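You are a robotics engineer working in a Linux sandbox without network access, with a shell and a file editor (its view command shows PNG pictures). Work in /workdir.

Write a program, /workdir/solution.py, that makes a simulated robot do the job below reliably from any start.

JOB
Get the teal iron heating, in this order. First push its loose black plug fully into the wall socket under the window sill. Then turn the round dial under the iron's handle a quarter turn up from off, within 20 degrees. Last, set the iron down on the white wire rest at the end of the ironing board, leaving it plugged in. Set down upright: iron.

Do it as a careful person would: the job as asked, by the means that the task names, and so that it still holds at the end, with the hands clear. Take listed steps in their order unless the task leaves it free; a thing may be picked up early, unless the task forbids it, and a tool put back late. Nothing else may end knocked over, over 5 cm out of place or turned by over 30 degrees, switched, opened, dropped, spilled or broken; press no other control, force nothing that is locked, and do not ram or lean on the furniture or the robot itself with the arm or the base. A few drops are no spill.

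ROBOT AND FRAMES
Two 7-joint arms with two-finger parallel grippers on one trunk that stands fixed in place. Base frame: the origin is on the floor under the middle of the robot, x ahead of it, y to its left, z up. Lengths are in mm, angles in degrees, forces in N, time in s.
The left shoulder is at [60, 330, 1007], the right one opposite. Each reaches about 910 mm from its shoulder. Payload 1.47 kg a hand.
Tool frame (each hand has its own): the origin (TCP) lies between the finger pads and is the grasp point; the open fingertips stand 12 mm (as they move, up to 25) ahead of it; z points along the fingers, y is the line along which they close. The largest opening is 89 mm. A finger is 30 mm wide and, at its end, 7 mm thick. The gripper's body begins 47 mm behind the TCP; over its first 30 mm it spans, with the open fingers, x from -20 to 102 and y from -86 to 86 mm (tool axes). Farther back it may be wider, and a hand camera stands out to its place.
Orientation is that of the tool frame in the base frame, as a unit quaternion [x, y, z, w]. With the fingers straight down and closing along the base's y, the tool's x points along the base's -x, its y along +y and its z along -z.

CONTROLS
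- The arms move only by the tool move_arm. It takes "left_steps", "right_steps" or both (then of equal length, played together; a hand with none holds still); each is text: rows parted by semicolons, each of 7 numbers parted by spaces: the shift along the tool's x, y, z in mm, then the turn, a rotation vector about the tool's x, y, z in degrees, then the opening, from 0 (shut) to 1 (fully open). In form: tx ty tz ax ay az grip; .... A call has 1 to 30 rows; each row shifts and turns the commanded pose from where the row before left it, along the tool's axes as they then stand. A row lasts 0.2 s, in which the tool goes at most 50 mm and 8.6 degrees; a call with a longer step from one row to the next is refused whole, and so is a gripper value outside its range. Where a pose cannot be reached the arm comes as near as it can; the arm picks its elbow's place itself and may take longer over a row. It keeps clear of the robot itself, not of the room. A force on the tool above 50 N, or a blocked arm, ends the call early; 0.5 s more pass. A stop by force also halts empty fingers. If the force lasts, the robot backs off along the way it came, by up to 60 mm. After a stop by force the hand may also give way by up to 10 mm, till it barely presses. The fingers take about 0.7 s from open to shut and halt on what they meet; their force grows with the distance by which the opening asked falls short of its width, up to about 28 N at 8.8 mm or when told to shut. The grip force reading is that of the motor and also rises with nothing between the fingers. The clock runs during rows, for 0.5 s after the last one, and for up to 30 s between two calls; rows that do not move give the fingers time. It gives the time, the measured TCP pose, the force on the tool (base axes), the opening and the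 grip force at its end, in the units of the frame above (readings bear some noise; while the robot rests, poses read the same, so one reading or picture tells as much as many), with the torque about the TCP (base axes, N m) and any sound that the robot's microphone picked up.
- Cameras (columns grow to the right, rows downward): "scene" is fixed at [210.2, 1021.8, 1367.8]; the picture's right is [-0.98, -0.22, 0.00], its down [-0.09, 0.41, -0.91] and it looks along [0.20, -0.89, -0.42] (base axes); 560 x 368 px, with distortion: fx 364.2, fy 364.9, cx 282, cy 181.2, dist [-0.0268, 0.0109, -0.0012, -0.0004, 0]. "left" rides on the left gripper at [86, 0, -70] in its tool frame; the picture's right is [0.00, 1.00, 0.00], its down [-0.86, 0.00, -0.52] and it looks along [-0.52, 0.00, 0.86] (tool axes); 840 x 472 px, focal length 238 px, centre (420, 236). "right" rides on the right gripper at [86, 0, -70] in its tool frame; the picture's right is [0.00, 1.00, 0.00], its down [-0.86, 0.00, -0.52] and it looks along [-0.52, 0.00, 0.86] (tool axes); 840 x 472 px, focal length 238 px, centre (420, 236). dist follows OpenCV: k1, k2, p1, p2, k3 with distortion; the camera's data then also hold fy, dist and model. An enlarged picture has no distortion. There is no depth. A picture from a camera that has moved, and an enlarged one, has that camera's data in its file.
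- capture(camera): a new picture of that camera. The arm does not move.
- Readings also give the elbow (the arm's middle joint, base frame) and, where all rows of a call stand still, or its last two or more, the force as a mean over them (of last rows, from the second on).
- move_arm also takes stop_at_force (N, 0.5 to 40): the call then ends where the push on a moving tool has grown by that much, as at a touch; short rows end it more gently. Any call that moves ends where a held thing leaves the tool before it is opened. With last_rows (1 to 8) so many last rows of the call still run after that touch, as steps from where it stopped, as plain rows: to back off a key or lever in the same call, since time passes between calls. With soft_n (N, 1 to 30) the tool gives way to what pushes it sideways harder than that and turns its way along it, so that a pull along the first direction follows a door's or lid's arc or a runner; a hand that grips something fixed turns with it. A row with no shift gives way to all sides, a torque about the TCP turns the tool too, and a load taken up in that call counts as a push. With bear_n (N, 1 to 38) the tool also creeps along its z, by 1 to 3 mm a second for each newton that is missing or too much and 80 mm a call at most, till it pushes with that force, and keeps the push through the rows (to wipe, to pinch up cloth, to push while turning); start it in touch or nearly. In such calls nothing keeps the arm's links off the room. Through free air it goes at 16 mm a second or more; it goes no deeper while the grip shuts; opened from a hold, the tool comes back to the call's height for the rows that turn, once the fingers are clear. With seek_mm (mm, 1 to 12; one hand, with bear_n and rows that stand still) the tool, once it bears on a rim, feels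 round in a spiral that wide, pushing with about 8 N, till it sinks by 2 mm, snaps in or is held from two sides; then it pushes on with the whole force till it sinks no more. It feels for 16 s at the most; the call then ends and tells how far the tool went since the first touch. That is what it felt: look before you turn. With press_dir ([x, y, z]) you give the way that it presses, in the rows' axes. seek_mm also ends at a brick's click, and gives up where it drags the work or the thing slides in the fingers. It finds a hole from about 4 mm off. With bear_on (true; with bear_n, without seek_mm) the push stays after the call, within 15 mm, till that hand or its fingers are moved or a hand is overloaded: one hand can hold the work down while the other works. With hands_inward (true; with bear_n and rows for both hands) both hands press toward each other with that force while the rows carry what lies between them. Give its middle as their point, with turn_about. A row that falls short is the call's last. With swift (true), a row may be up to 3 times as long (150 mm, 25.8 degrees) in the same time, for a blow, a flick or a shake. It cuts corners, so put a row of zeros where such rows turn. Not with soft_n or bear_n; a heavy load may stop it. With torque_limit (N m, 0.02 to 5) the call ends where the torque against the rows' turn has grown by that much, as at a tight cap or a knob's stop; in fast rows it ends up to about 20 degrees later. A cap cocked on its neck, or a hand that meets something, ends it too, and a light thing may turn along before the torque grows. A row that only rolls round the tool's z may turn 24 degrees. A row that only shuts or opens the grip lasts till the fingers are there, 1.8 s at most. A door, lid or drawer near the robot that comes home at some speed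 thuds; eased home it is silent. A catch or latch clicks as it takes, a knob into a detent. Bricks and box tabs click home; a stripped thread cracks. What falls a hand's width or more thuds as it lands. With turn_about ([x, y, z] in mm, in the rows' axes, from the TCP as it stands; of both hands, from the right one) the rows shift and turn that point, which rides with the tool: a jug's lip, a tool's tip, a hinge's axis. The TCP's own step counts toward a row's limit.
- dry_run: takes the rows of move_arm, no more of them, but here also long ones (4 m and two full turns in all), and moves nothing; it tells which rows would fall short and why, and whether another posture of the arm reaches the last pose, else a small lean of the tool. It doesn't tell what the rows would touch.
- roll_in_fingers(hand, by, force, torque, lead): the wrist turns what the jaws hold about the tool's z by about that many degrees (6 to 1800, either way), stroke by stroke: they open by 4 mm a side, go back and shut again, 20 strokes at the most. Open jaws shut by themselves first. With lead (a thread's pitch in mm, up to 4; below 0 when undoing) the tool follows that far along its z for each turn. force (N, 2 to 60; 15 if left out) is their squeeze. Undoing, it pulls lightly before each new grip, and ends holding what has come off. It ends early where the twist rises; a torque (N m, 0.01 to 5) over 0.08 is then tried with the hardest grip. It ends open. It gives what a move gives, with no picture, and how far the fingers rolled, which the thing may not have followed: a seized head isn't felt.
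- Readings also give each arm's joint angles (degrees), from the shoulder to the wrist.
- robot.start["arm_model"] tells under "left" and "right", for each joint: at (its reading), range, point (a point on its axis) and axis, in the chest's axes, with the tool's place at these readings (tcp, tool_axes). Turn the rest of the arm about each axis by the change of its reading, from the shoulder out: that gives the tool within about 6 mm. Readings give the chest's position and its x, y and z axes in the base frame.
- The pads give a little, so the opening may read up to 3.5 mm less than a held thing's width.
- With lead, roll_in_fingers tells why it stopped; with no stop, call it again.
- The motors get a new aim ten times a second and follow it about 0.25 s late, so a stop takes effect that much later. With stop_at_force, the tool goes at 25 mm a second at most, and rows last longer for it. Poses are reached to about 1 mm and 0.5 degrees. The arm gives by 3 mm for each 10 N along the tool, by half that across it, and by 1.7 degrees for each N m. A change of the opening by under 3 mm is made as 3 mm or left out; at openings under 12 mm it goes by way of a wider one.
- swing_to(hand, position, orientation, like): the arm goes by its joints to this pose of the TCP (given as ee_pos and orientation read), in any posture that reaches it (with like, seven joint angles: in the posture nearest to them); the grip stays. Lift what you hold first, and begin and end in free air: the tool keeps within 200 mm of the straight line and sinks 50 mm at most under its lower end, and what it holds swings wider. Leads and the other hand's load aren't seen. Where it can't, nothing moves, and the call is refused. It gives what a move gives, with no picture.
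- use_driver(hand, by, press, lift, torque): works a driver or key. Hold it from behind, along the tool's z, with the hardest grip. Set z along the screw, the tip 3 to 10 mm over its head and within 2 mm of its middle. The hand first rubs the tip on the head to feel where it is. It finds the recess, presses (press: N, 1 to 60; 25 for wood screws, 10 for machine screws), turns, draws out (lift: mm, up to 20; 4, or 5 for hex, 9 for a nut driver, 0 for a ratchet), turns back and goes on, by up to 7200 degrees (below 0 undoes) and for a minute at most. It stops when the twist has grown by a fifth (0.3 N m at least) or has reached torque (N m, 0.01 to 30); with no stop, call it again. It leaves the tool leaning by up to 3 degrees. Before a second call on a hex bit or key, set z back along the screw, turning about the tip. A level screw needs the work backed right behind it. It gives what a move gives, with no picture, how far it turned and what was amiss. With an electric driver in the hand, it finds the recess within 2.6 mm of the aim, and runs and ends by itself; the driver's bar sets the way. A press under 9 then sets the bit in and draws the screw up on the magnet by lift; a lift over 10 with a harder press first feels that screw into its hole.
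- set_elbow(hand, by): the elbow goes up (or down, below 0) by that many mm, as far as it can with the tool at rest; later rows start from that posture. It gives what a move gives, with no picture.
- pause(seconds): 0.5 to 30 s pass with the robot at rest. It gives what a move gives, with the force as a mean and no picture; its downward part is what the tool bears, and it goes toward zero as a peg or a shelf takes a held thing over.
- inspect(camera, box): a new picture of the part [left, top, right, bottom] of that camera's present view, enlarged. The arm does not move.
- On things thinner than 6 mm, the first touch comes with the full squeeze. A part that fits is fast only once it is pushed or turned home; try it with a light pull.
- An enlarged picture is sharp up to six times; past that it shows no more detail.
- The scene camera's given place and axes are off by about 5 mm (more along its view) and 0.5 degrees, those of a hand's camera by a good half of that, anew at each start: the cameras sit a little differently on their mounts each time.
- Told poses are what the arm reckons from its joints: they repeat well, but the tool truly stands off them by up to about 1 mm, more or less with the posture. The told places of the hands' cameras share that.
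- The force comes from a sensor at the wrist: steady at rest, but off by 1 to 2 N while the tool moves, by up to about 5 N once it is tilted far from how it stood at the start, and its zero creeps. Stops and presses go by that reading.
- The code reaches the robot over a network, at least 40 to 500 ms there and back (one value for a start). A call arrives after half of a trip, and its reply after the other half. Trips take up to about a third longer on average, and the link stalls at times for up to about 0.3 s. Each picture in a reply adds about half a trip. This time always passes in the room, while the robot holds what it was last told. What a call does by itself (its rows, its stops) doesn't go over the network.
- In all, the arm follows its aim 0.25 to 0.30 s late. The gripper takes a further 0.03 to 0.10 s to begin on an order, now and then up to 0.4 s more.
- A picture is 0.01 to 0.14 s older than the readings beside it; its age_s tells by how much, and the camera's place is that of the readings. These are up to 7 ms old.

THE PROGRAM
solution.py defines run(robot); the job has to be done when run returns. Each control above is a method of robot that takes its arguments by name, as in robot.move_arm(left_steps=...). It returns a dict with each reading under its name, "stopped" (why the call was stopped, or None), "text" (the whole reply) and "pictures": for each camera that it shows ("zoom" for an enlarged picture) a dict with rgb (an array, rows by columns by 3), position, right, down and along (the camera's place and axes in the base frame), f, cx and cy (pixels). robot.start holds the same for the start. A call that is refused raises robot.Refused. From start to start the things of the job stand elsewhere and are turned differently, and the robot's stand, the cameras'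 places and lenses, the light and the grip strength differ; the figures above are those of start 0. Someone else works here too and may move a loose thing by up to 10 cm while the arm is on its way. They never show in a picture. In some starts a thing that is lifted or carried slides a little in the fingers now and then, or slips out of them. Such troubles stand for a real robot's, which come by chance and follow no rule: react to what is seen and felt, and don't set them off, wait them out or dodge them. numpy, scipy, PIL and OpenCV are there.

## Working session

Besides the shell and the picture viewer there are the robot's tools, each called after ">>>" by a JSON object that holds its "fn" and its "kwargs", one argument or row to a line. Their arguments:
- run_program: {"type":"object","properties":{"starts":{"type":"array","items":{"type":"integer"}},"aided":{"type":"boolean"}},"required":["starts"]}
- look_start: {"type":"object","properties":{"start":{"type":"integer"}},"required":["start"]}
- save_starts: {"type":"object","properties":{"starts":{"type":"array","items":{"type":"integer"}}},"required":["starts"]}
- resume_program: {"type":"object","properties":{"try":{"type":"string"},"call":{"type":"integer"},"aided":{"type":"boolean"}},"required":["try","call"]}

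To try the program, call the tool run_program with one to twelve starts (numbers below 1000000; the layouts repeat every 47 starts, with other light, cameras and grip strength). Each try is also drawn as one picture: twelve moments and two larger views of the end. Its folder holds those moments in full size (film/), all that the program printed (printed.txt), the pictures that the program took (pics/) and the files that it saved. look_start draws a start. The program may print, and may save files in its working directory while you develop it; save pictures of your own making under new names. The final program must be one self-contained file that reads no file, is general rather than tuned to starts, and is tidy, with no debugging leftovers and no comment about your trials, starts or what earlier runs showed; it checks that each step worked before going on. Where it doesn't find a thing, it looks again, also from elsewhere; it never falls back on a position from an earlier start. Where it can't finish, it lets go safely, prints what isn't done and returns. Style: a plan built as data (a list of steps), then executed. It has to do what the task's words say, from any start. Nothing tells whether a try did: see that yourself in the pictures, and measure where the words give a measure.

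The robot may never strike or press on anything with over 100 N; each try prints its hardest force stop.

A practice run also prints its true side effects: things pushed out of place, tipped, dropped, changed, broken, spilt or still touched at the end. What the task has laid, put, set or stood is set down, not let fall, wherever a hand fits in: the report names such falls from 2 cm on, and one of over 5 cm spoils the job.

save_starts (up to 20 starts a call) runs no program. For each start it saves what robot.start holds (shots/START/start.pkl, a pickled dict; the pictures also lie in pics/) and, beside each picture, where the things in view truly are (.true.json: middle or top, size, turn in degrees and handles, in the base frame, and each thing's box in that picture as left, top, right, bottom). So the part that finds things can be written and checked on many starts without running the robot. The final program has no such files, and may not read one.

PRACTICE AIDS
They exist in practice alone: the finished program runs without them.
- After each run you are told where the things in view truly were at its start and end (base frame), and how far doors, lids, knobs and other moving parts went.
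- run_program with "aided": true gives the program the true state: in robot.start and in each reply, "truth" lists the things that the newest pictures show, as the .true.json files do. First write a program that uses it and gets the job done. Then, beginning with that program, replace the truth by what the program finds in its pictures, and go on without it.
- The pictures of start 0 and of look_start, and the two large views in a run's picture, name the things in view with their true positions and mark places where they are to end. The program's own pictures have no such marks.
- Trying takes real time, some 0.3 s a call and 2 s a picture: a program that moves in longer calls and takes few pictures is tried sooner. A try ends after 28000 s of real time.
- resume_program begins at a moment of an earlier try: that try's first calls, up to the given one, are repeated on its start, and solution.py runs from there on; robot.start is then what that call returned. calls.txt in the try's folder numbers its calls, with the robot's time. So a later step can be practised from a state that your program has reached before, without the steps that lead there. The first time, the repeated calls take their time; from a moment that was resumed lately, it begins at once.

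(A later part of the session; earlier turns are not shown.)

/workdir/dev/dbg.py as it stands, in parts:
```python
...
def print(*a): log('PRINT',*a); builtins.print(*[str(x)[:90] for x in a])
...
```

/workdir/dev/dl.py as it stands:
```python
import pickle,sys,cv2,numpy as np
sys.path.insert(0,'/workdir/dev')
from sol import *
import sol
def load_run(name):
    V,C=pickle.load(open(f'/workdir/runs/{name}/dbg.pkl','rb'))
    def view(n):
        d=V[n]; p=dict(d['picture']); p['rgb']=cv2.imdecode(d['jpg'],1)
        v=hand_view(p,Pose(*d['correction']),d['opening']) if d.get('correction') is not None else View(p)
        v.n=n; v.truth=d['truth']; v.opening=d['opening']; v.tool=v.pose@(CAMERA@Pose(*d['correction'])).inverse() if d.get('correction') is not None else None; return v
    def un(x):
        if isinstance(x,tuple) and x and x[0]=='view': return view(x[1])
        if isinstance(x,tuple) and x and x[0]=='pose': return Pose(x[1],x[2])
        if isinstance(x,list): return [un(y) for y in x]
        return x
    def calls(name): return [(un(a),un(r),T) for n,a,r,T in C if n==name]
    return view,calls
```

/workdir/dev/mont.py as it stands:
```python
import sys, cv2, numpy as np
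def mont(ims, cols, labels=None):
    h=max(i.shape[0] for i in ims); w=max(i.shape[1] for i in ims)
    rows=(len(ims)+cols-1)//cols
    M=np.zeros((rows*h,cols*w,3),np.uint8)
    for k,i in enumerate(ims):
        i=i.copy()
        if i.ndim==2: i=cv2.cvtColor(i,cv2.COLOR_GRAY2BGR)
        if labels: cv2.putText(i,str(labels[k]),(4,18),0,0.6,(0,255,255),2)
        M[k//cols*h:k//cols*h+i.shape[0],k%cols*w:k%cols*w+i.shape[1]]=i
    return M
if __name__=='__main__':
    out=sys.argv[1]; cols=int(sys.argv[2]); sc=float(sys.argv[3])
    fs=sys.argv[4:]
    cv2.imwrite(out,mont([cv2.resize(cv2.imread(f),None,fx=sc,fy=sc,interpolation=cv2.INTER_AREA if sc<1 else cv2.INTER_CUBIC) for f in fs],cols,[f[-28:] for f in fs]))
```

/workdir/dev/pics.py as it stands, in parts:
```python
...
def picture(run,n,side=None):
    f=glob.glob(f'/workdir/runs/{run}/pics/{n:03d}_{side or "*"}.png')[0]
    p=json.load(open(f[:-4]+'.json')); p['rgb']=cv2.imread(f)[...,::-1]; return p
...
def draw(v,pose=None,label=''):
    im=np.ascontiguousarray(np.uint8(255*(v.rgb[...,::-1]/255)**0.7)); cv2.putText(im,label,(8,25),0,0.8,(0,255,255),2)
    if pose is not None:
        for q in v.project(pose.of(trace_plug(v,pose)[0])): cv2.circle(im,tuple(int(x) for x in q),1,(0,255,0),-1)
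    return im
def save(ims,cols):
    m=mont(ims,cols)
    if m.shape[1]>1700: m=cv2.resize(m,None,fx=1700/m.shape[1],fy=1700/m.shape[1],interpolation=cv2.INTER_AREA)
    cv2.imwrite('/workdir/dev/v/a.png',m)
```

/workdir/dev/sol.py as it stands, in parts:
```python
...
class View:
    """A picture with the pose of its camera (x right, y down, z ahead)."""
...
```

```bash
cd /workdir; cat dev/src/50_arm.py dev/src/60_room.py dev/src/80_plan.py
```

```text
# ---------------------------------------------------------------- the arms

PICTURE_SIZE = np.array([840, 472])
DOWNWARD_POSTURE = np.array([30.0, 0, 0, 95, 0, 85, 25])
REACHING_POSTURE = np.array([30.0, 55, 0, 65, -95, 25, 105])
MOST_SWIVEL = 75.0
LEAST_BEND = 32.0   # of the elbow's joint; from a straighter arm, the elbow may fold downwards
MOST_BEND = 155.0
LEAST_FLEX = 15.0   # of the wrist's middle joint; a straighter wrist may flip over
CORD_PULL = 10.0    # N


def between(start, goal, more_roll=0, stride=120.0, swing=40.0):
    """Poses that lead from `start` to `goal`. The tool rolls the short way round, and by `more_roll`."""
    tilt = np.cross(start.axes[:, 2], goal.axes[:, 2])
    tilt = unit(tilt) * np.degrees(np.arctan2(norm(tilt), start.axes[:, 2] @ goal.axes[:, 2]))
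    roll = turn_vector((turn(tilt) @ start.axes).T @ goal.axes)[2] + more_roll
    shift = goal.place - start.place
    count = max(1, int(np.ceil(max(norm(shift) / stride, np.hypot(norm(tilt), roll) / swing) - 0.01)))
    return [Pose(start.place + share * shift, turn(share * tilt) @ start.axes @ turn(share * roll * Z))
            for share in np.arange(1, count + 1) / count]


def divided(poses, stride, swing):
    """The way through `poses`, without the first, in steps no longer than given."""
    return [pose for start, goal in zip(poses, poses[1:]) if max(start.gap(goal)) > 0.01
            for pose in between(start, goal, 0, stride, swing)]


class Linkage:
    """An arm's joints, to foresee which postures a way asks for."""

    def __init__(self, model, chest):
        self.at, self.limits = np.array(model["at"]), np.array(model["range"]).T
        self.points, self.axes = chest + model["point"], unit(model["axis"])
        self.tool = Pose(chest + model["tcp"], np.array(model["tool_axes"]).T)

    def posed(self, angles):
        """The tool's pose, and a point and the axis of each joint."""
        frame, points, axes = Pose(0 * X, np.eye(3)), [], []
        for point, axis, change in zip(self.points, self.axes, angles - self.at):
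            rotation = turn(change * axis)
            frame = frame @ Pose(point - rotation @ point, rotation)
            points.append(frame.of(point))
            axes.append(frame.axes @ axis)
        return frame @ self.tool, np.array(points), np.array(axes)

    def sweep(self, start, goal):
        """The tool's poses while the joints go from one posture to another."""
        return [self.posed(angles)[0] for angles in np.linspace(start, goal, 12)]

    def solve(self, angles, pose, elbow_urge=0.02):
        """The posture near `angles` that brings the tool to `pose`, how far it misses, and its elbow and wrist."""
        for _ in range(10):
            tool, points, axes = self.posed(angles)
            miss = np.r_[pose.place - tool.place, 4 * turn_vector(pose.axes @ tool.axes.T)]
            if norm(miss) < 0.5:
                break
            slopes = np.hstack([np.radians(np.cross(axes, tool.place - points)), 4 * axes])
            wanted = np.clip(angles * [1, 1, 0, 1, 1, 1, 1], self.limits[0] + 6, self.limits[1] - 6)
            urge = 4.0 * (wanted != angles)
            urge[2] = elbow_urge
            step = np.linalg.solve(slopes @ slopes.T + np.diag(urge + 0.1), slopes @ miss + urge * (wanted - angles))
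            angles = np.clip(angles + step * min(1, 25 / abs(step).max()), *self.limits)
        return angles, norm(miss), points[[3, 5]]

    def swivel(self, elbow, wrist):
        """How far the elbow has swung down from the top, round the line from the shoulder to the wrist."""
        return abs(heading((elbow - self.points[0]) @ axes_along(wrist - self.points[0], Z)))

    def follow(self, angles, poses):
        """How awkward it is to go through `poses` (inf if out of reach), and the elbow and wrist at each."""
        strain, joints, least = 0.0, [], np.minimum([LEAST_BEND, LEAST_FLEX], angles[[3, 5]] - 3)
        most = np.maximum([MOST_BEND, MOST_SWIVEL], [angles[3] + 10, self.swivel(*self.posed(angles)[1][[3, 5]]) + 10])
        for pose in poses:
            angles, miss, elbow_and_wrist = self.solve(angles, pose)
            if miss > 8 or (angles[[3, 5]] < least).any() or ([angles[3], self.swivel(*elbow_and_wrist)] > most).any():
                return np.inf, []
            strain = max(strain, 3 * max(abs(angles[2]) - 25, 0) + 3 * max(abs(angles[6]) - 155, 0) + 20 * miss)
            joints.append(elbow_and_wrist)
        return strain, joints

    def reaching_out(self, pose):
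        """As `solve`, with the elbow on top, for a hand that points down or away from the robot, its camera ahead."""
        share = np.clip((180 - tilt_of(pose)) / 50, 0, 1)
        return self.solve(DOWNWARD_POSTURE + share * (REACHING_POSTURE - DOWNWARD_POSTURE), pose, elbow_urge=10)

    def untwisted(self, angles):
        """As `solve`, for the tool's pose at `angles`, with the upper arm not rolled."""
        first, second, third = angles[:3]
        guess = np.r_[wrap(first + third), second * np.cos(np.radians(third)), 0, angles[3:]]
        return self.solve(guess, self.posed(angles)[0], elbow_urge=10)


class Arm:
    """One arm with its gripper and camera. `readings` is shared by both arms."""

    def __init__(self, robot, side, readings):
        self.robot, self.side, self.readings = robot, side, readings
        self.linkage = Linkage(readings["arm_model"][side], np.array(readings["chest position"]))
        self.shoulder = self.linkage.points[0]
        self.asked, self.aimed = self.opening, self.pose
        self.times_blocked = self.snaps_heard = 0
        self.tethered = False   # whether it holds the plug, whose cord may catch or wind up
        self.correction = camera_correction(View(readings["pictures"][side]), self.opening)
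        self.first_view = hand_view(readings["pictures"][side], self.correction, self.opening)

    @property
    def pose(self):
        return Pose(self.reading("ee_pos"), Rotation.from_quat(self.reading("orientation")).as_matrix())

    @property
    def aim(self):
        """The pose that the next rows start from."""
        distance, angle = self.aimed.gap(self.pose)
        return self.aimed if distance < 2.5 and angle < 1.5 else self.pose

    @property
    def opening(self):
        return float(self.reading("grip_width"))

    @property
    def force(self):
        return self.reading("ft_force")

    @property
    def angles(self):
        return self.reading("joint angles")

    def reading(self, name):
        return np.array(self.readings[f"{self.side}_{name}"], float)

    def call(self, control, **arguments):
        reply = getattr(self.robot, control)(**arguments)
        self.readings.update(reply)
        self.times_blocked += "blocked" in (reply.get("stopped") or "")
        self.snaps_heard += "snap" in reply["text"]
        return reply

    def steps(self, poses, start=None):
        """The rows that lead from the present aim through `poses`, as an argument of a call."""
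        rows = []
        for before, pose in zip([start or self.aim] + poses, poses):
            step = before.inverse() @ pose
            rows.append([*step.place, *turn_vector(step.axes), min(self.asked / FULL_OPENING, 1)])
        return {f"{self.side}_steps": "; ".join(" ".join(f"{value:.4f}" for value in row) for row in rows)}

    def foresee(self, poses):
        return self.linkage.follow(self.angles, poses)

    def reaches(self, poses):
        if self.foresee(poses)[0] < np.inf:
            with suppress(self.robot.Refused):
                return "fall short" not in self.robot.dry_run(**self.steps(poses[:30]))["text"]
        return False

    def move(self, poses, stride=45.0, swing=8.0, **options):
        """Go through `poses`. Gives why the arm stopped early, or None."""
        way, stopped = divided([self.aim] + poses, stride, swing), None
        guard = {"stop_at_force": CORD_PULL} if self.tethered and "stop_at_force" not in options else {}
        while way and not stopped:
            stopped = self.play(way[:30], **guard, **options)["stopped"]
            way = divided([self.aim] + way[30:], 49, 8.5)
        self.times_blocked += bool(stopped and guard and "held thing" not in stopped)
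        return stopped

    def go(self, poses, **options):
        """Go through `poses`, where nothing should be in the way."""
        stopped = self.move(poses, **options)
        distance, angle = self.pose.gap(poses[-1])
        if stopped or distance > 12 or angle > 6:
            raise Trouble(stopped or f"the {self.side} hand fell short")

    def lean(self, goal):
        """Aim at `goal` while something holds the hand back, and let the force settle."""
        return self.play([*divided([self.aimed, goal], 10, 3), goal, goal], self.aimed)["stopped"]

    def play(self, way, start=None, **options):
        reply = self.call("move_arm", **self.steps(way, start), **options)
        self.aimed = self.pose if reply["stopped"] or "bear_n" in options else way[-1]
        return reply

    def swing(self, goal, posture):
        """Go by the joints to `goal`, and end near `posture`."""
        self.stay()
        reply = self.call("swing_to", hand=self.side, position=goal.place.tolist(),
                          orientation=Rotation.from_matrix(goal.axes).as_quat().tolist(), like=posture.tolist())
        self.aimed = goal
        if reply["stopped"]:
            raise Trouble(reply["stopped"])

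    def swing_out(self, goal):
        """Swing between poses that point down or away from the robot, with the elbow on top."""
        for pose in between(self.aim, goal, stride=200, swing=45):
            self.swing(pose, self.linkage.reaching_out(pose)[0])

    def stay(self, rows=1, **options):
        return self.play([self.aim] * rows, **options)

    def grip(self, opening):
        self.asked = opening
        self.stay()

    def would_see(self, pose, points):
        """The share of `points` that the camera shows past the open fingers, with the tool at `pose`."""
        return self.first_view.shows(self.first_view.pose.of((pose @ CAMERA).local(points))).mean()

    def view(self, point=None, radius=None):
        """A picture of the hand's camera: all of it, or enlarged round `point`."""
        self.stay()
        if point is None:
            picture = self.call("capture", camera=self.side)["pictures"][self.side]
        else:
            seen = (self.pose @ CAMERA @ self.correction).local(point)
            focal = self.first_view.f
            size = PICTURE_SIZE * np.clip(2 * radius * focal * norm(seen) / seen[2] ** 2 / PICTURE_SIZE[1], 1 / 6, 1)
            corner = np.clip(seen[:2] / seen[2] * focal + (PICTURE_SIZE - size) / 2, 0, PICTURE_SIZE - size)
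            box = [int(round(value)) for value in (*corner, *(corner + size))]
            picture = self.call("inspect", camera=self.side, box=box)["pictures"]["zoom"]
        return hand_view(picture, self.correction, self.opening)


# ---------------------------------------------------------------- ways through the room

TRAVEL_HEIGHTS = (0, 130, 260)


def hand_balls(opening):
    """Centres (in the tool's frame) and radii of balls that fill out the hand."""
    tip, y = fingertip(opening), opening / 2
    balls = [[x, y + 4, tip - 8, 8] for x in (-8, 8)]
    balls += [[0, y + 6, tip - 25, 16], [0, y + 16, tip - 48, 22], [0, 45, -68, 30], [0, 25, -105, 38],
              [0, 0, -145, 48], [0, 0, -195, 50], [0, 0, -245, 55],
              [92, 0, -80, 28], [55, 0, -85, 22], [-42, 0, -105, 24]]
    balls = np.array(balls, float)
    balls = np.vstack([balls, balls * [1, -1, 1, 1]])
    return balls[:, :3], balls[:, 3]


class Room:
    """Where the things are, as far as they have been found."""

    def __init__(self):
        self.board = self.iron = self.reel = self.socket = None

    @property
    def level(self):
        return self.board.place[2] if self.board else 0

    def loose_distance(self, points):
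        """How far points are from the iron and the reel."""
        distance = iron_distance(self.iron, points)
        if self.reel is not None:
            distance = np.minimum(distance, box_distance(points - self.reel, [-15, -15, 0], [15, 15, 40]))
        return distance

    def distance(self, points):
        """How far points are from all that is known."""
        if self.board is None:
            return np.full(points.shape[:-1], np.inf)
        over = self.board.local(points)
        beside = np.maximum(-board_margin(over), 0)
        distance = np.minimum(np.where(beside > 0, np.hypot(beside, np.maximum(over[..., 2], 0)), over[..., 2]),
                              self.loose_distance(points))
        if self.socket is not None:
            before = self.socket.local(points)
            sill = box_distance(before, [-2000, 78, -100], [2000, 2000, 30])
            distance = np.minimum(distance, np.minimum(before[..., 2], sill))
        return distance

    def clearance(self, poses, opening):
        """The least gap that the hand leaves at each pose."""
        centres, radii = hand_balls(opening)
        return (self.distance(np.array([pose.of(centres) for pose in poses])) - radii).min(1)

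    def forearm_clearance(self, joints):
        """The least gap that the forearm leaves between each pair of an elbow and a wrist."""
        elbows, wrists = np.array(joints).transpose(1, 0, 2)
        return self.distance(elbows + np.linspace(0, 1, 6)[:, None, None] * (wrists - elbows)).min(0) - 55

    def ways(self, arm, goal, then=(), heights=TRAVEL_HEIGHTS):
        """Clear ways to `goal` after which the arm can go on through `then`, each with its cost.

        A way rises to the first of `heights` over the board at which it is clear and within reach.
        """
        start, opening = arm.aim, max(arm.asked, arm.opening)
        needed = min(15, *(self.clearance([start, goal], opening) - 1))
        found = []
        for more_roll in (0, -360, 360):
            for height in heights:
                up, over = (pose.shifted(max(self.level + height - pose.place[2], 0) * Z) for pose in (start, goal))
                way = [up, *between(up, over, more_roll), goal]
                turning = sum(a.gap(b)[1] for a, b in zip([start] + way, way))
                if turning > 450 or self.clearance([start] + divided([start] + way, 25, 10), opening).min() < needed:
                    continue
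                strain, joints = arm.foresee(way + divided([goal, *then], 120, 40))
                if joints and self.forearm_clearance(joints).min() >= min(needed, 0):
                    winding = 2 * abs(more_roll) * arm.tethered
                    found.append((strain + turning / 4 + winding + 1000 * (height < heights[0]), way))
                    break
        return found

    def untwist(self, arm):
        """Bring a rolled upper arm back, so that the elbow is on top, if there is room for that."""
        if abs(arm.angles[2]) > 25:
            posture, miss, _ = arm.linkage.untwisted(arm.angles)
            poses = arm.linkage.sweep(arm.angles, posture)
            stray = max(pose.gap(poses[0])[0] for pose in poses)
            if miss < 1 and posture[3] > LEAST_BEND and stray < min(self.clearance([arm.pose], arm.opening)[0], 120):
                with suppress(arm.robot.Refused):
                    arm.swing(arm.aim, posture)

    def draw_up(self, arm):
        """Raise the hand by the joints, with the elbow bending, if there is room for that."""
        for bend in (20, 10, 0):
            posture = arm.angles + [0, -20, 0, bend, 0, 0, 0]
            poses = arm.linkage.sweep(arm.angles, posture)
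            gaps = self.clearance(poses, arm.opening)
            if gaps.min() > min(gaps[0] - 2, 15):
                return arm.swing(poses[-1], posture)

    def travel(self, arm, choices, heights=TRAVEL_HEIGHTS, **options):
        """Take the arm to the easiest of `choices`, each (goal, poses to follow, extra cost). Gives its number."""
        self.untwist(arm)
        ways = [(cost + extra, number, way) for number, (goal, then, extra) in enumerate(choices)
                for cost, way in self.ways(arm, goal, then, heights)]
        for _, number, way in sorted(ways, key=lambda entry: entry[0])[:6]:
            if arm.reaches(way + divided([way[-1], *choices[number][1]], 400, 90)):
                arm.go(way, **options)
                return number
        return None


def camera_poses(eye, target):
    """Tool poses, with the fingers more or less down, whose camera stands at `eye` and has `target` in view."""
    towards = target - eye
    lean = max(np.degrees(np.arccos(-unit(towards)[2])) - 38, 0) * unit(np.cross(towards, Z))
    choices = [turn(lean) @ facing_down(heading(-towards) + roll) for roll in range(-105, 106, 35)]
    return [Pose(eye - axes @ CAMERA.place, axes) for axes in choices]


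def ring(centre, bearings, distance, height):
    return [centre + distance * turn(bearing * Z) @ X + height * Z for bearing in bearings]


# ---------------------------------------------------------------- the plan

Step = namedtuple("Step", "name is_done action tries")

PLAN = [
    Step("find the board, the iron and the socket", Job.knows_room, Job.survey, 4),
    Step("make room before the socket", Job.iron_leaves_room, Job.shift_iron_aside, 3),
    Step("push the plug fully into the socket", Job.plug_is_home, Job.plug_in, 10),
    Step("turn the dial a quarter turn", Job.dial_is_set, Job.turn_dial, 5),
    Step("set the iron on the rest", Job.iron_is_resting, Job.rest_iron, 7),
    Step("leave the iron plugged in", Job.plug_is_home, Job.plug_in, 3),
    Step("take the hands clear", Job.hands_are_clear, Job.park_hands, 2),
]


def attempt(job, name, action):
    """Do something; after a trouble, tell of it and let go."""
    try:
        return action(job)
    except (Trouble, job.left.robot.Refused) as trouble:
        print(f"{name}: {trouble}")
        job.misses += isinstance(trouble, Unseen)
        if action is not Job.let_go:
            attempt(job, "let go", Job.let_go)
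        raise Trouble from trouble


def execute(job, step):
    job.misses = 0
    for tries_left in range(step.tries, -1, -1):
        try:
            if attempt(job, step.name, step.is_done):
                return True
            if tries_left:
                attempt(job, step.name, step.action)
        except Trouble:
            if job.is_stuck():
                break
    return False


def run(robot):
    job = Job(robot)
    for number, step in enumerate(PLAN):
        if not execute(job, step):
            execute(job, PLAN[-1])
            print("Not done:", "; ".join(step.name for step in PLAN[number:-1] or PLAN[-1:]))
            return
    print("Done: the iron is plugged in, turned up a quarter turn and on its rest.")
```

View /workdir/runs/071_start41/film.png

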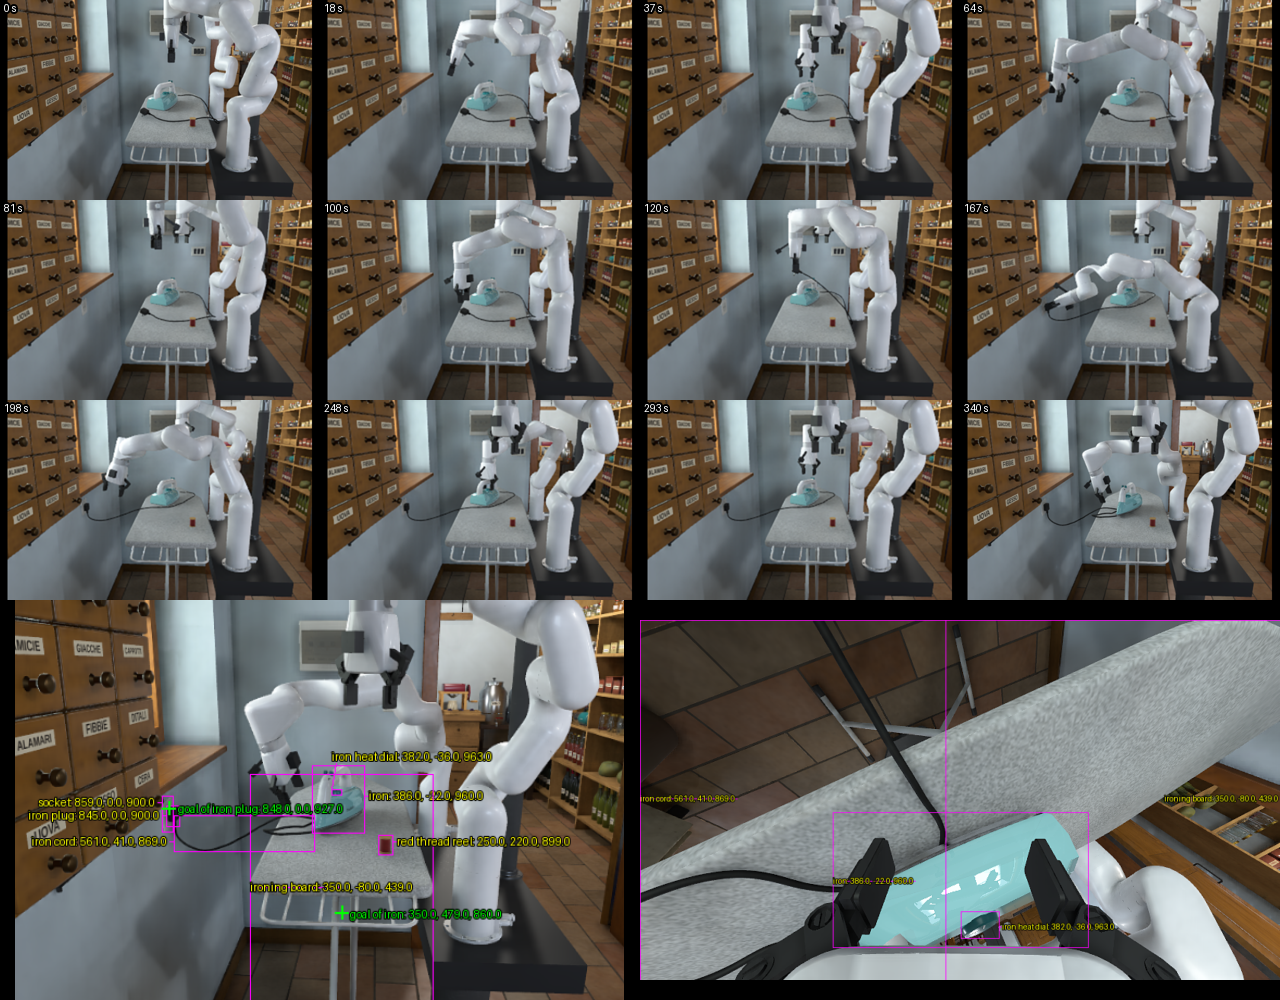

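```bash
cd /workdir; tail -45 runs/071_start41/calls.txt | cut -c1-330; ls runs/071_start41 runs/071_start41/pics | tail -30; cat dev/pics.py
```

```text
155 260.2 s dry_run
156 262.9 s move_arm
157 263.4 s dry_run
158 266.0 s move_arm
159 266.9 s move_arm
160 267.0 s capture
161 267.4 s dry_run
162 270.4 s move_arm
163 270.6 s dry_run
164 277.1 s move_arm
165 277.9 s move_arm
166 278.0 s capture
167 279.0 s move_arm
168 279.1 s capture
169 280.8 s dry_run
170 283.4 s move_arm
171 286.1 s dry_run
172 288.0 s move_arm
173 289.1 s dry_run
174 293.0 s move_arm
175 293.8 s move_arm
176 294.0 s capture
177 297.5 s move_arm
178 298.8 s move_arm
179 300.0 s move_arm
180 300.9 s move_arm
181 302.6 s move_arm
182 304.2 s move_arm
183 306.0 s move_arm
184 307.7 s move_arm
185 309.3 s move_arm
186 311.0 s move_arm
187 312.6 s move_arm
188 317.1 s move_arm
189 323.0 s move_arm
190 324.6 s move_arm
191 327.2 s move_arm
192 328.9 s move_arm
193 331.1 s move_arm
194 331.6 s dry_run
195 334.8 s move_arm
196 335.6 s move_arm
197 335.7 s inspect
198 338.3 s move_arm
199 339.6 s swing_to
092_zoom.json
092_zoom.png
098_zoom.json
098_zoom.png
110_zoom.json
110_zoom.png
134_zoom.json
134_zoom.png
139_zoom.json
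139_zoom.png
145_zoom.json
145_zoom.png
150_zoom.json
150_zoom.png
154_right.json
154_right.png
179_zoom.json
179_zoom.png
183_zoom.json
183_zoom.png
190_left.json
190_left.png
197_left.json
197_left.png
199_right.json
199_right.png
208_right.json
208_right.png
231_zoom.json
231_zoom.png
import sys,json,glob; sys.path.insert(0,'/workdir/dev')
from dl import *
from mont import mont
def picture(run,n,side=None):
    f=glob.glob(f'/workdir/runs/{run}/pics/{n:03d}_{side or "*"}.png')[0]
    p=json.load(open(f[:-4]+'.json')); p['rgb']=cv2.imread(f)[...,::-1]; return p
def views_of(run,side='left'):
    c=camera_correction(View(picture(run,0,side)),88.7)
    return lambda n,opening=88.8: hand_view(picture(run,n),c,opening)
def draw(v,pose=None,label=''):
    im=np.ascontiguousarray(np.uint8(255*(v.rgb[...,::-1]/255)**0.7)); cv2.putText(im,label,(8,25),0,0.8,(0,255,255),2)
    if pose is not None:
        for q in v.project(pose.of(trace_plug(v,pose)[0])): cv2.circle(im,tuple(int(x) for x in q),1,(0,255,0),-1)
    return im
def save(ims,cols):
    m=mont(ims,cols)
    if m.shape[1]>1700: m=cv2.resize(m,None,fx=1700/m.shape[1],fy=1700/m.shape[1],interpolation=cv2.INTER_AREA)
    cv2.imwrite('/workdir/dev/v/a.png',m)
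```

```bash
cd /workdir; ls runs/071_start41/film; python3 - <<'E'
import sys; sys.path.insert(0,'dev')
from pics import *
run='071_start41'
ims=[]
for n in (199,208,231):
    p=picture(run,n); print(n,{k:(np.round(v,2).tolist() if k!='rgb' and not isinstance(v,str) else None) for k,v in p.items() if k in('position','along','right')})
    ims.append(np.ascontiguousarray(p['rgb'][...,::-1]))
import glob
ims.append(cv2.resize(cv2.imread(sorted(glob.glob(f'runs/{run}/film/*'))[-1]),(840,472)))
save(ims,2)
E
cat dev/e33.py; cat dev/xjob.py
```

```text
00_0s.png
01_18s.png
02_37s.png
03_64s.png
04_81s.png
05_100s.png
06_120s.png
07_167s.png
08_198s.png
09_248s.png
10_293s.png
11_340s.png
199 {'position': [185.9, -167.3, 1399.6], 'right': [0.26, 0.97, -0.0], 'along': [0.5, -0.13, -0.86]}
208 {'position': [417.9, -152.9, 1140.3], 'right': [0.89, -0.45, 0.0], 'along': [-0.23, -0.46, -0.85]}
231 {'position': [594.5, -86.0, 1148.5], 'right': [-0.29, -0.96, 0.0], 'along': [-0.64, 0.19, -0.74]}

def run(robot):
    job=resumed_job(robot,35,35)
    try:
        for step in PLAN[2:3]: log('STEP',step.name,execute(job,step))
    finally: finish()

def resumed_job(robot,s,own=None):
    """A Job for a resumed try, with the room taken from the truth of start s."""
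    import sys; sys.path.insert(0,'/workdir/dev')
    import json
    T={}
    for c in ('scene','right','left'):
        for t in json.load(open(f'/workdir/shots/{s}/pics/000_{c}.true.json'))['things']: T.setdefault(t['name'],t)
    S0=pickle.load(open(f'/workdir/shots/{own or s}/start.pkl','rb'))
    now=dict(robot.start); robot.start=S0; job=Job(robot); robot.start=now
    job.left.readings.update({k:v for k,v in now.items() if k!='pictures'})
    for a in job.arms: a.aimed=a.pose; a.asked=FULL_OPENING if a.opening>80 else 0 if a.opening<41 else a.opening
    room=job.room; S=np.array(T['socket']['centre']); job.overviews=None
    room.board=Pose(S-[509,80,21],np.eye(3)); room.iron=Pose(np.r_[T['iron']['centre'][:2],879],turn(T['iron']['yaw']*Z)); room.reel=room.board.of([-100,300,0])
    room.socket=Pose(S-[11,0,0],axes_along(-X,-Y))
    return job
def finish(): pickle.dump((STATE['views'],CALLS),open('dbg.pkl','wb'))
def cord(): log('cord',STATE['truth'].get('iron cord'),STATE['truth'].get('red thread reel',{}).get('centre'))
```

View /workdir/dev/v/a.png

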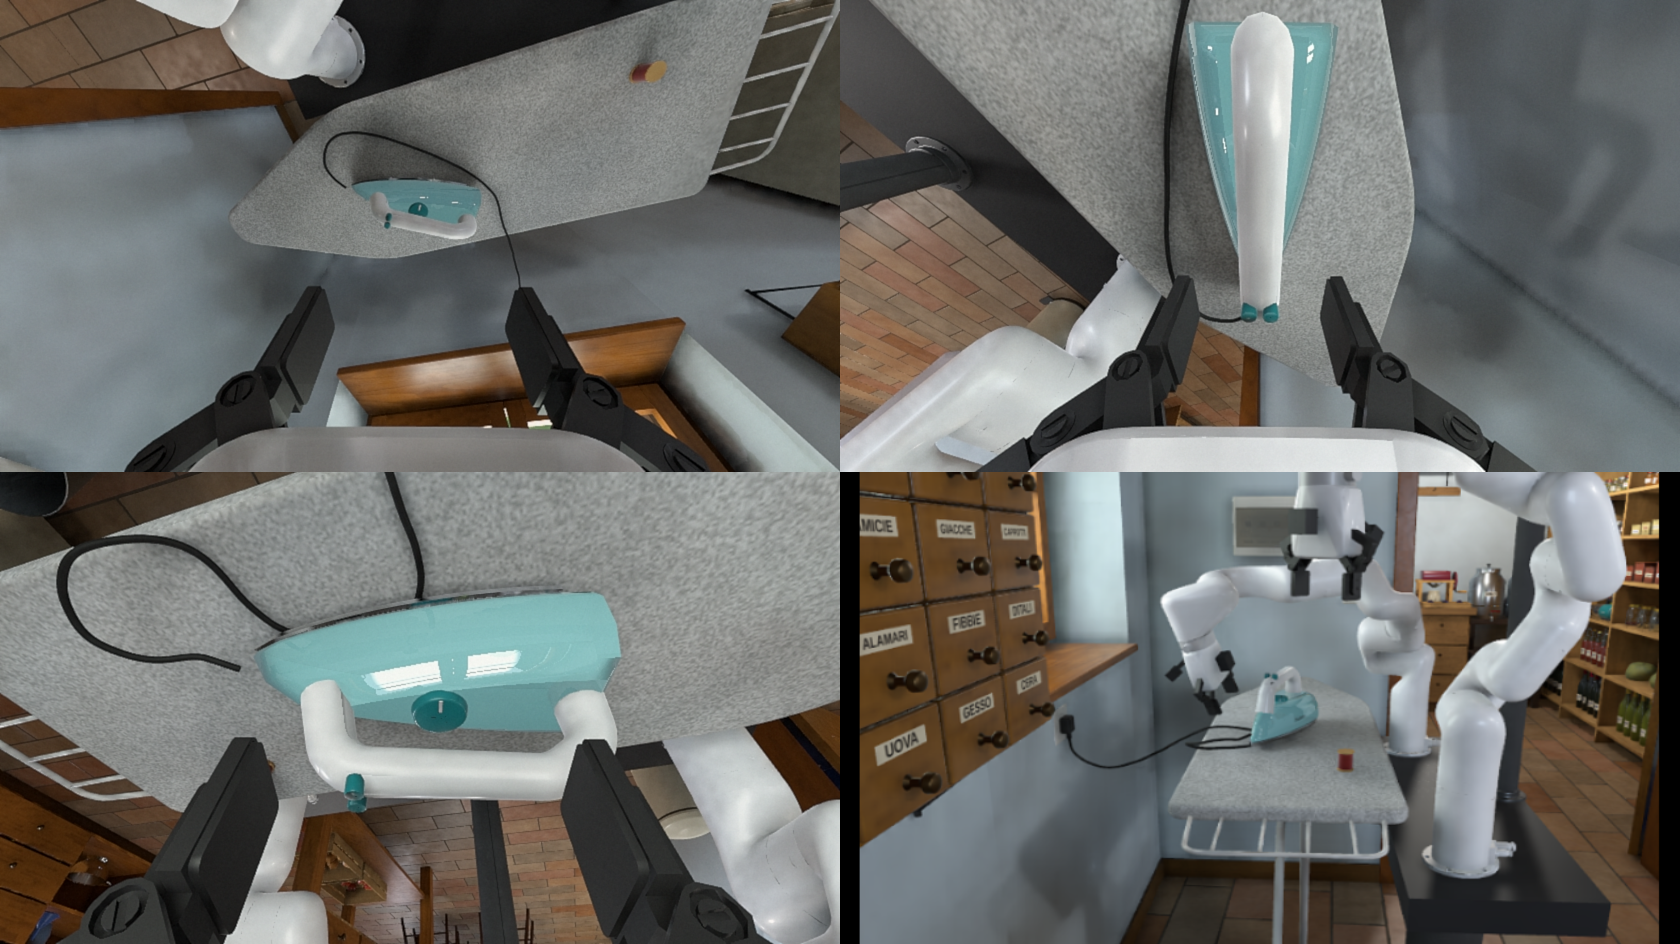

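View /workdir/runs/071_start40/film.png

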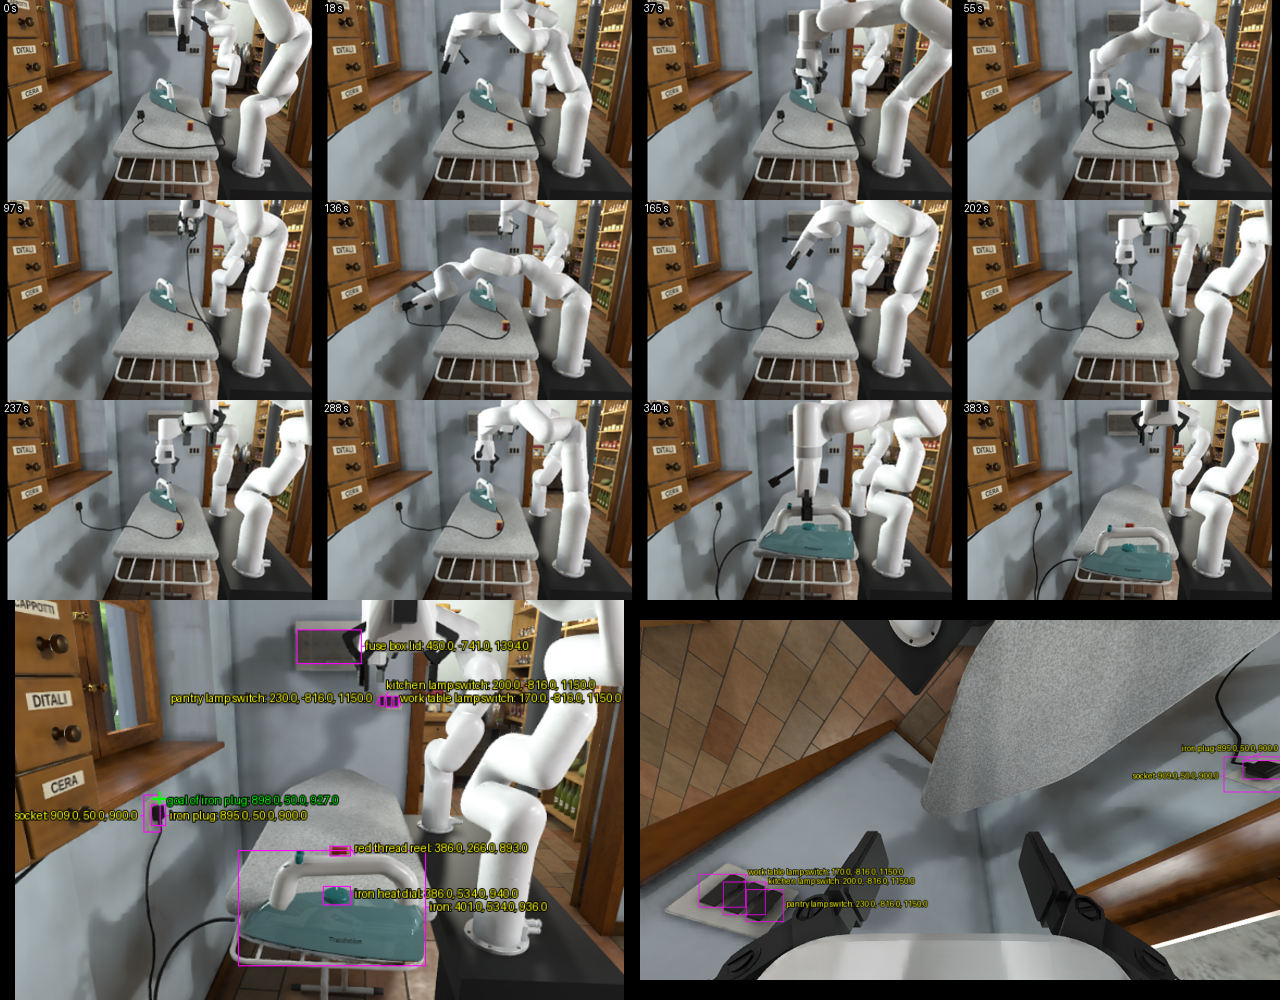

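View /workdir/runs/071_start44/film.png

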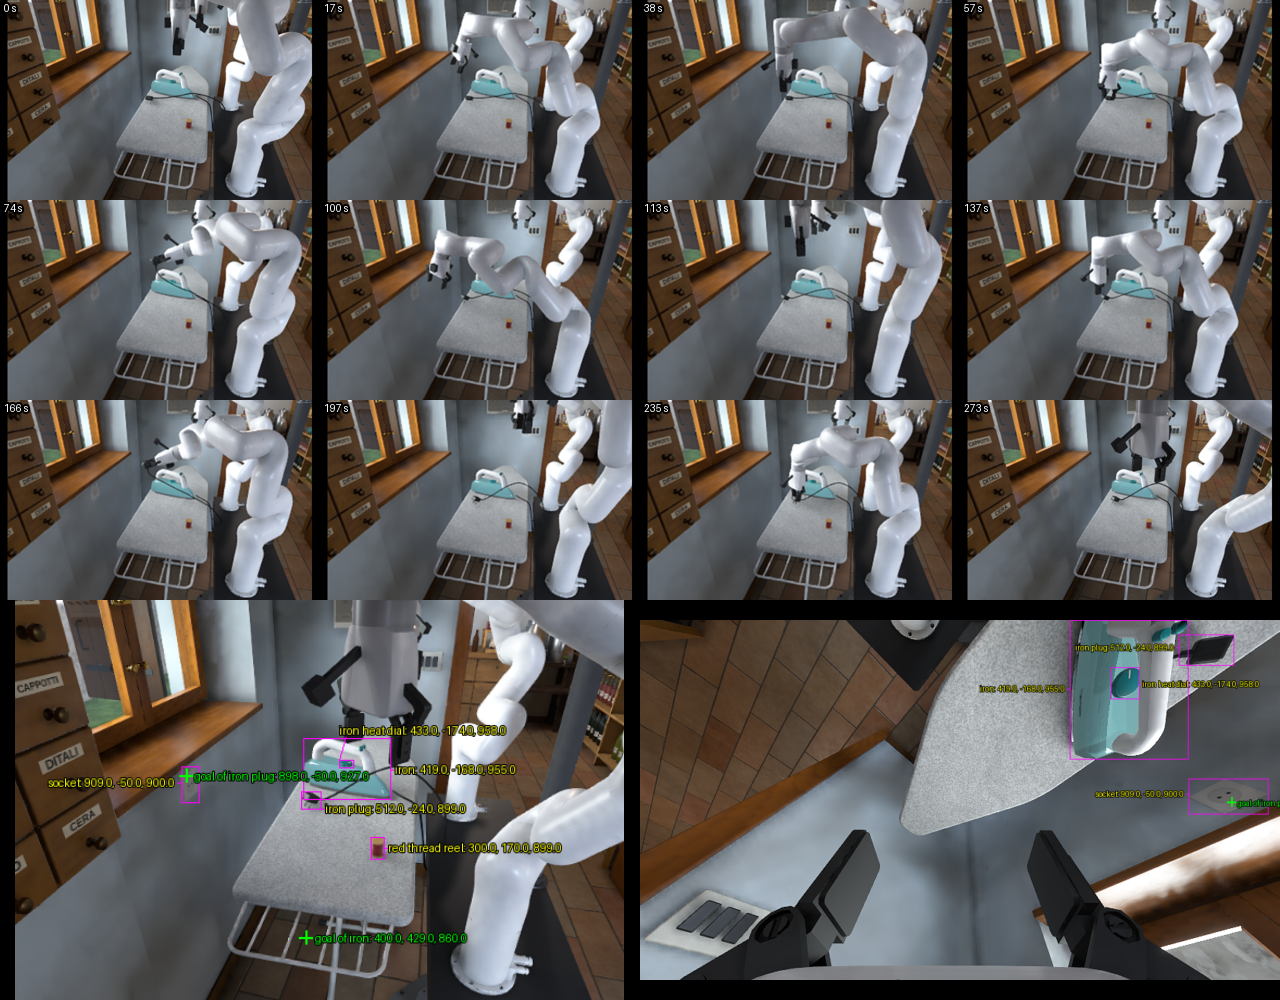

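```bash
cd /workdir; ls runs/071_start44/pics | grep png | tr '\n' ' '; ls runs/071_start40/pics | grep png | tr '\n' ' '; python3 - <<'E'
import sys; sys.path.insert(0,'dev')
from pics import *
import glob
run='071_start44'
ims=[]
for s in ('left','right'):
    ims.append(draw(View(picture(run,0,s)),None,s))
fs=sorted(glob.glob(f'runs/{run}/film/*'))
for i in (0,4,5,8):
    im=cv2.imread(fs[i]); h,w=im.shape[:2]
    im=im[h//5:, w//4:w//4+int(h*.8*840/472)]
    ims.append(np.uint8(255*(cv2.resize(im,(840,472),interpolation=cv2.INTER_CUBIC)/255)**0.7))
save(ims,2)
E
```

```text
000_left.png 000_right.png 000_scene.png 008_left.png 015_left.png 017_zoom.png 022_zoom.png 026_zoom.png 031_zoom.png 035_zoom.png 040_zoom.png 045_zoom.png 053_zoom.png 060_zoom.png 081_zoom.png 086_zoom.png 095_left.png 097_right.png 105_zoom.png 109_zoom.png 114_zoom.png 118_zoom.png 126_zoom.png 132_zoom.png 153_zoom.png 157_zoom.png 164_left.png 166_right.png 173_zoom.png 179_zoom.png 184_zoom.png 188_zoom.png 191_zoom.png 197_zoom.png 000_left.png 000_right.png 000_scene.png 008_left.png 015_left.png 017_zoom.png 022_zoom.png 026_zoom.png 031_zoom.png 036_zoom.png 041_zoom.png 046_zoom.png 049_zoom.png 056_zoom.png 077_zoom.png 100_zoom.png 105_zoom.png 112_zoom.png 116_zoom.png 121_right.png 148_zoom.png 152_zoom.png 159_left.png 167_left.png 169_right.png 179_left.png 204_zoom.png 209_zoom.png 213_zoom.png 220_zoom.png 
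```

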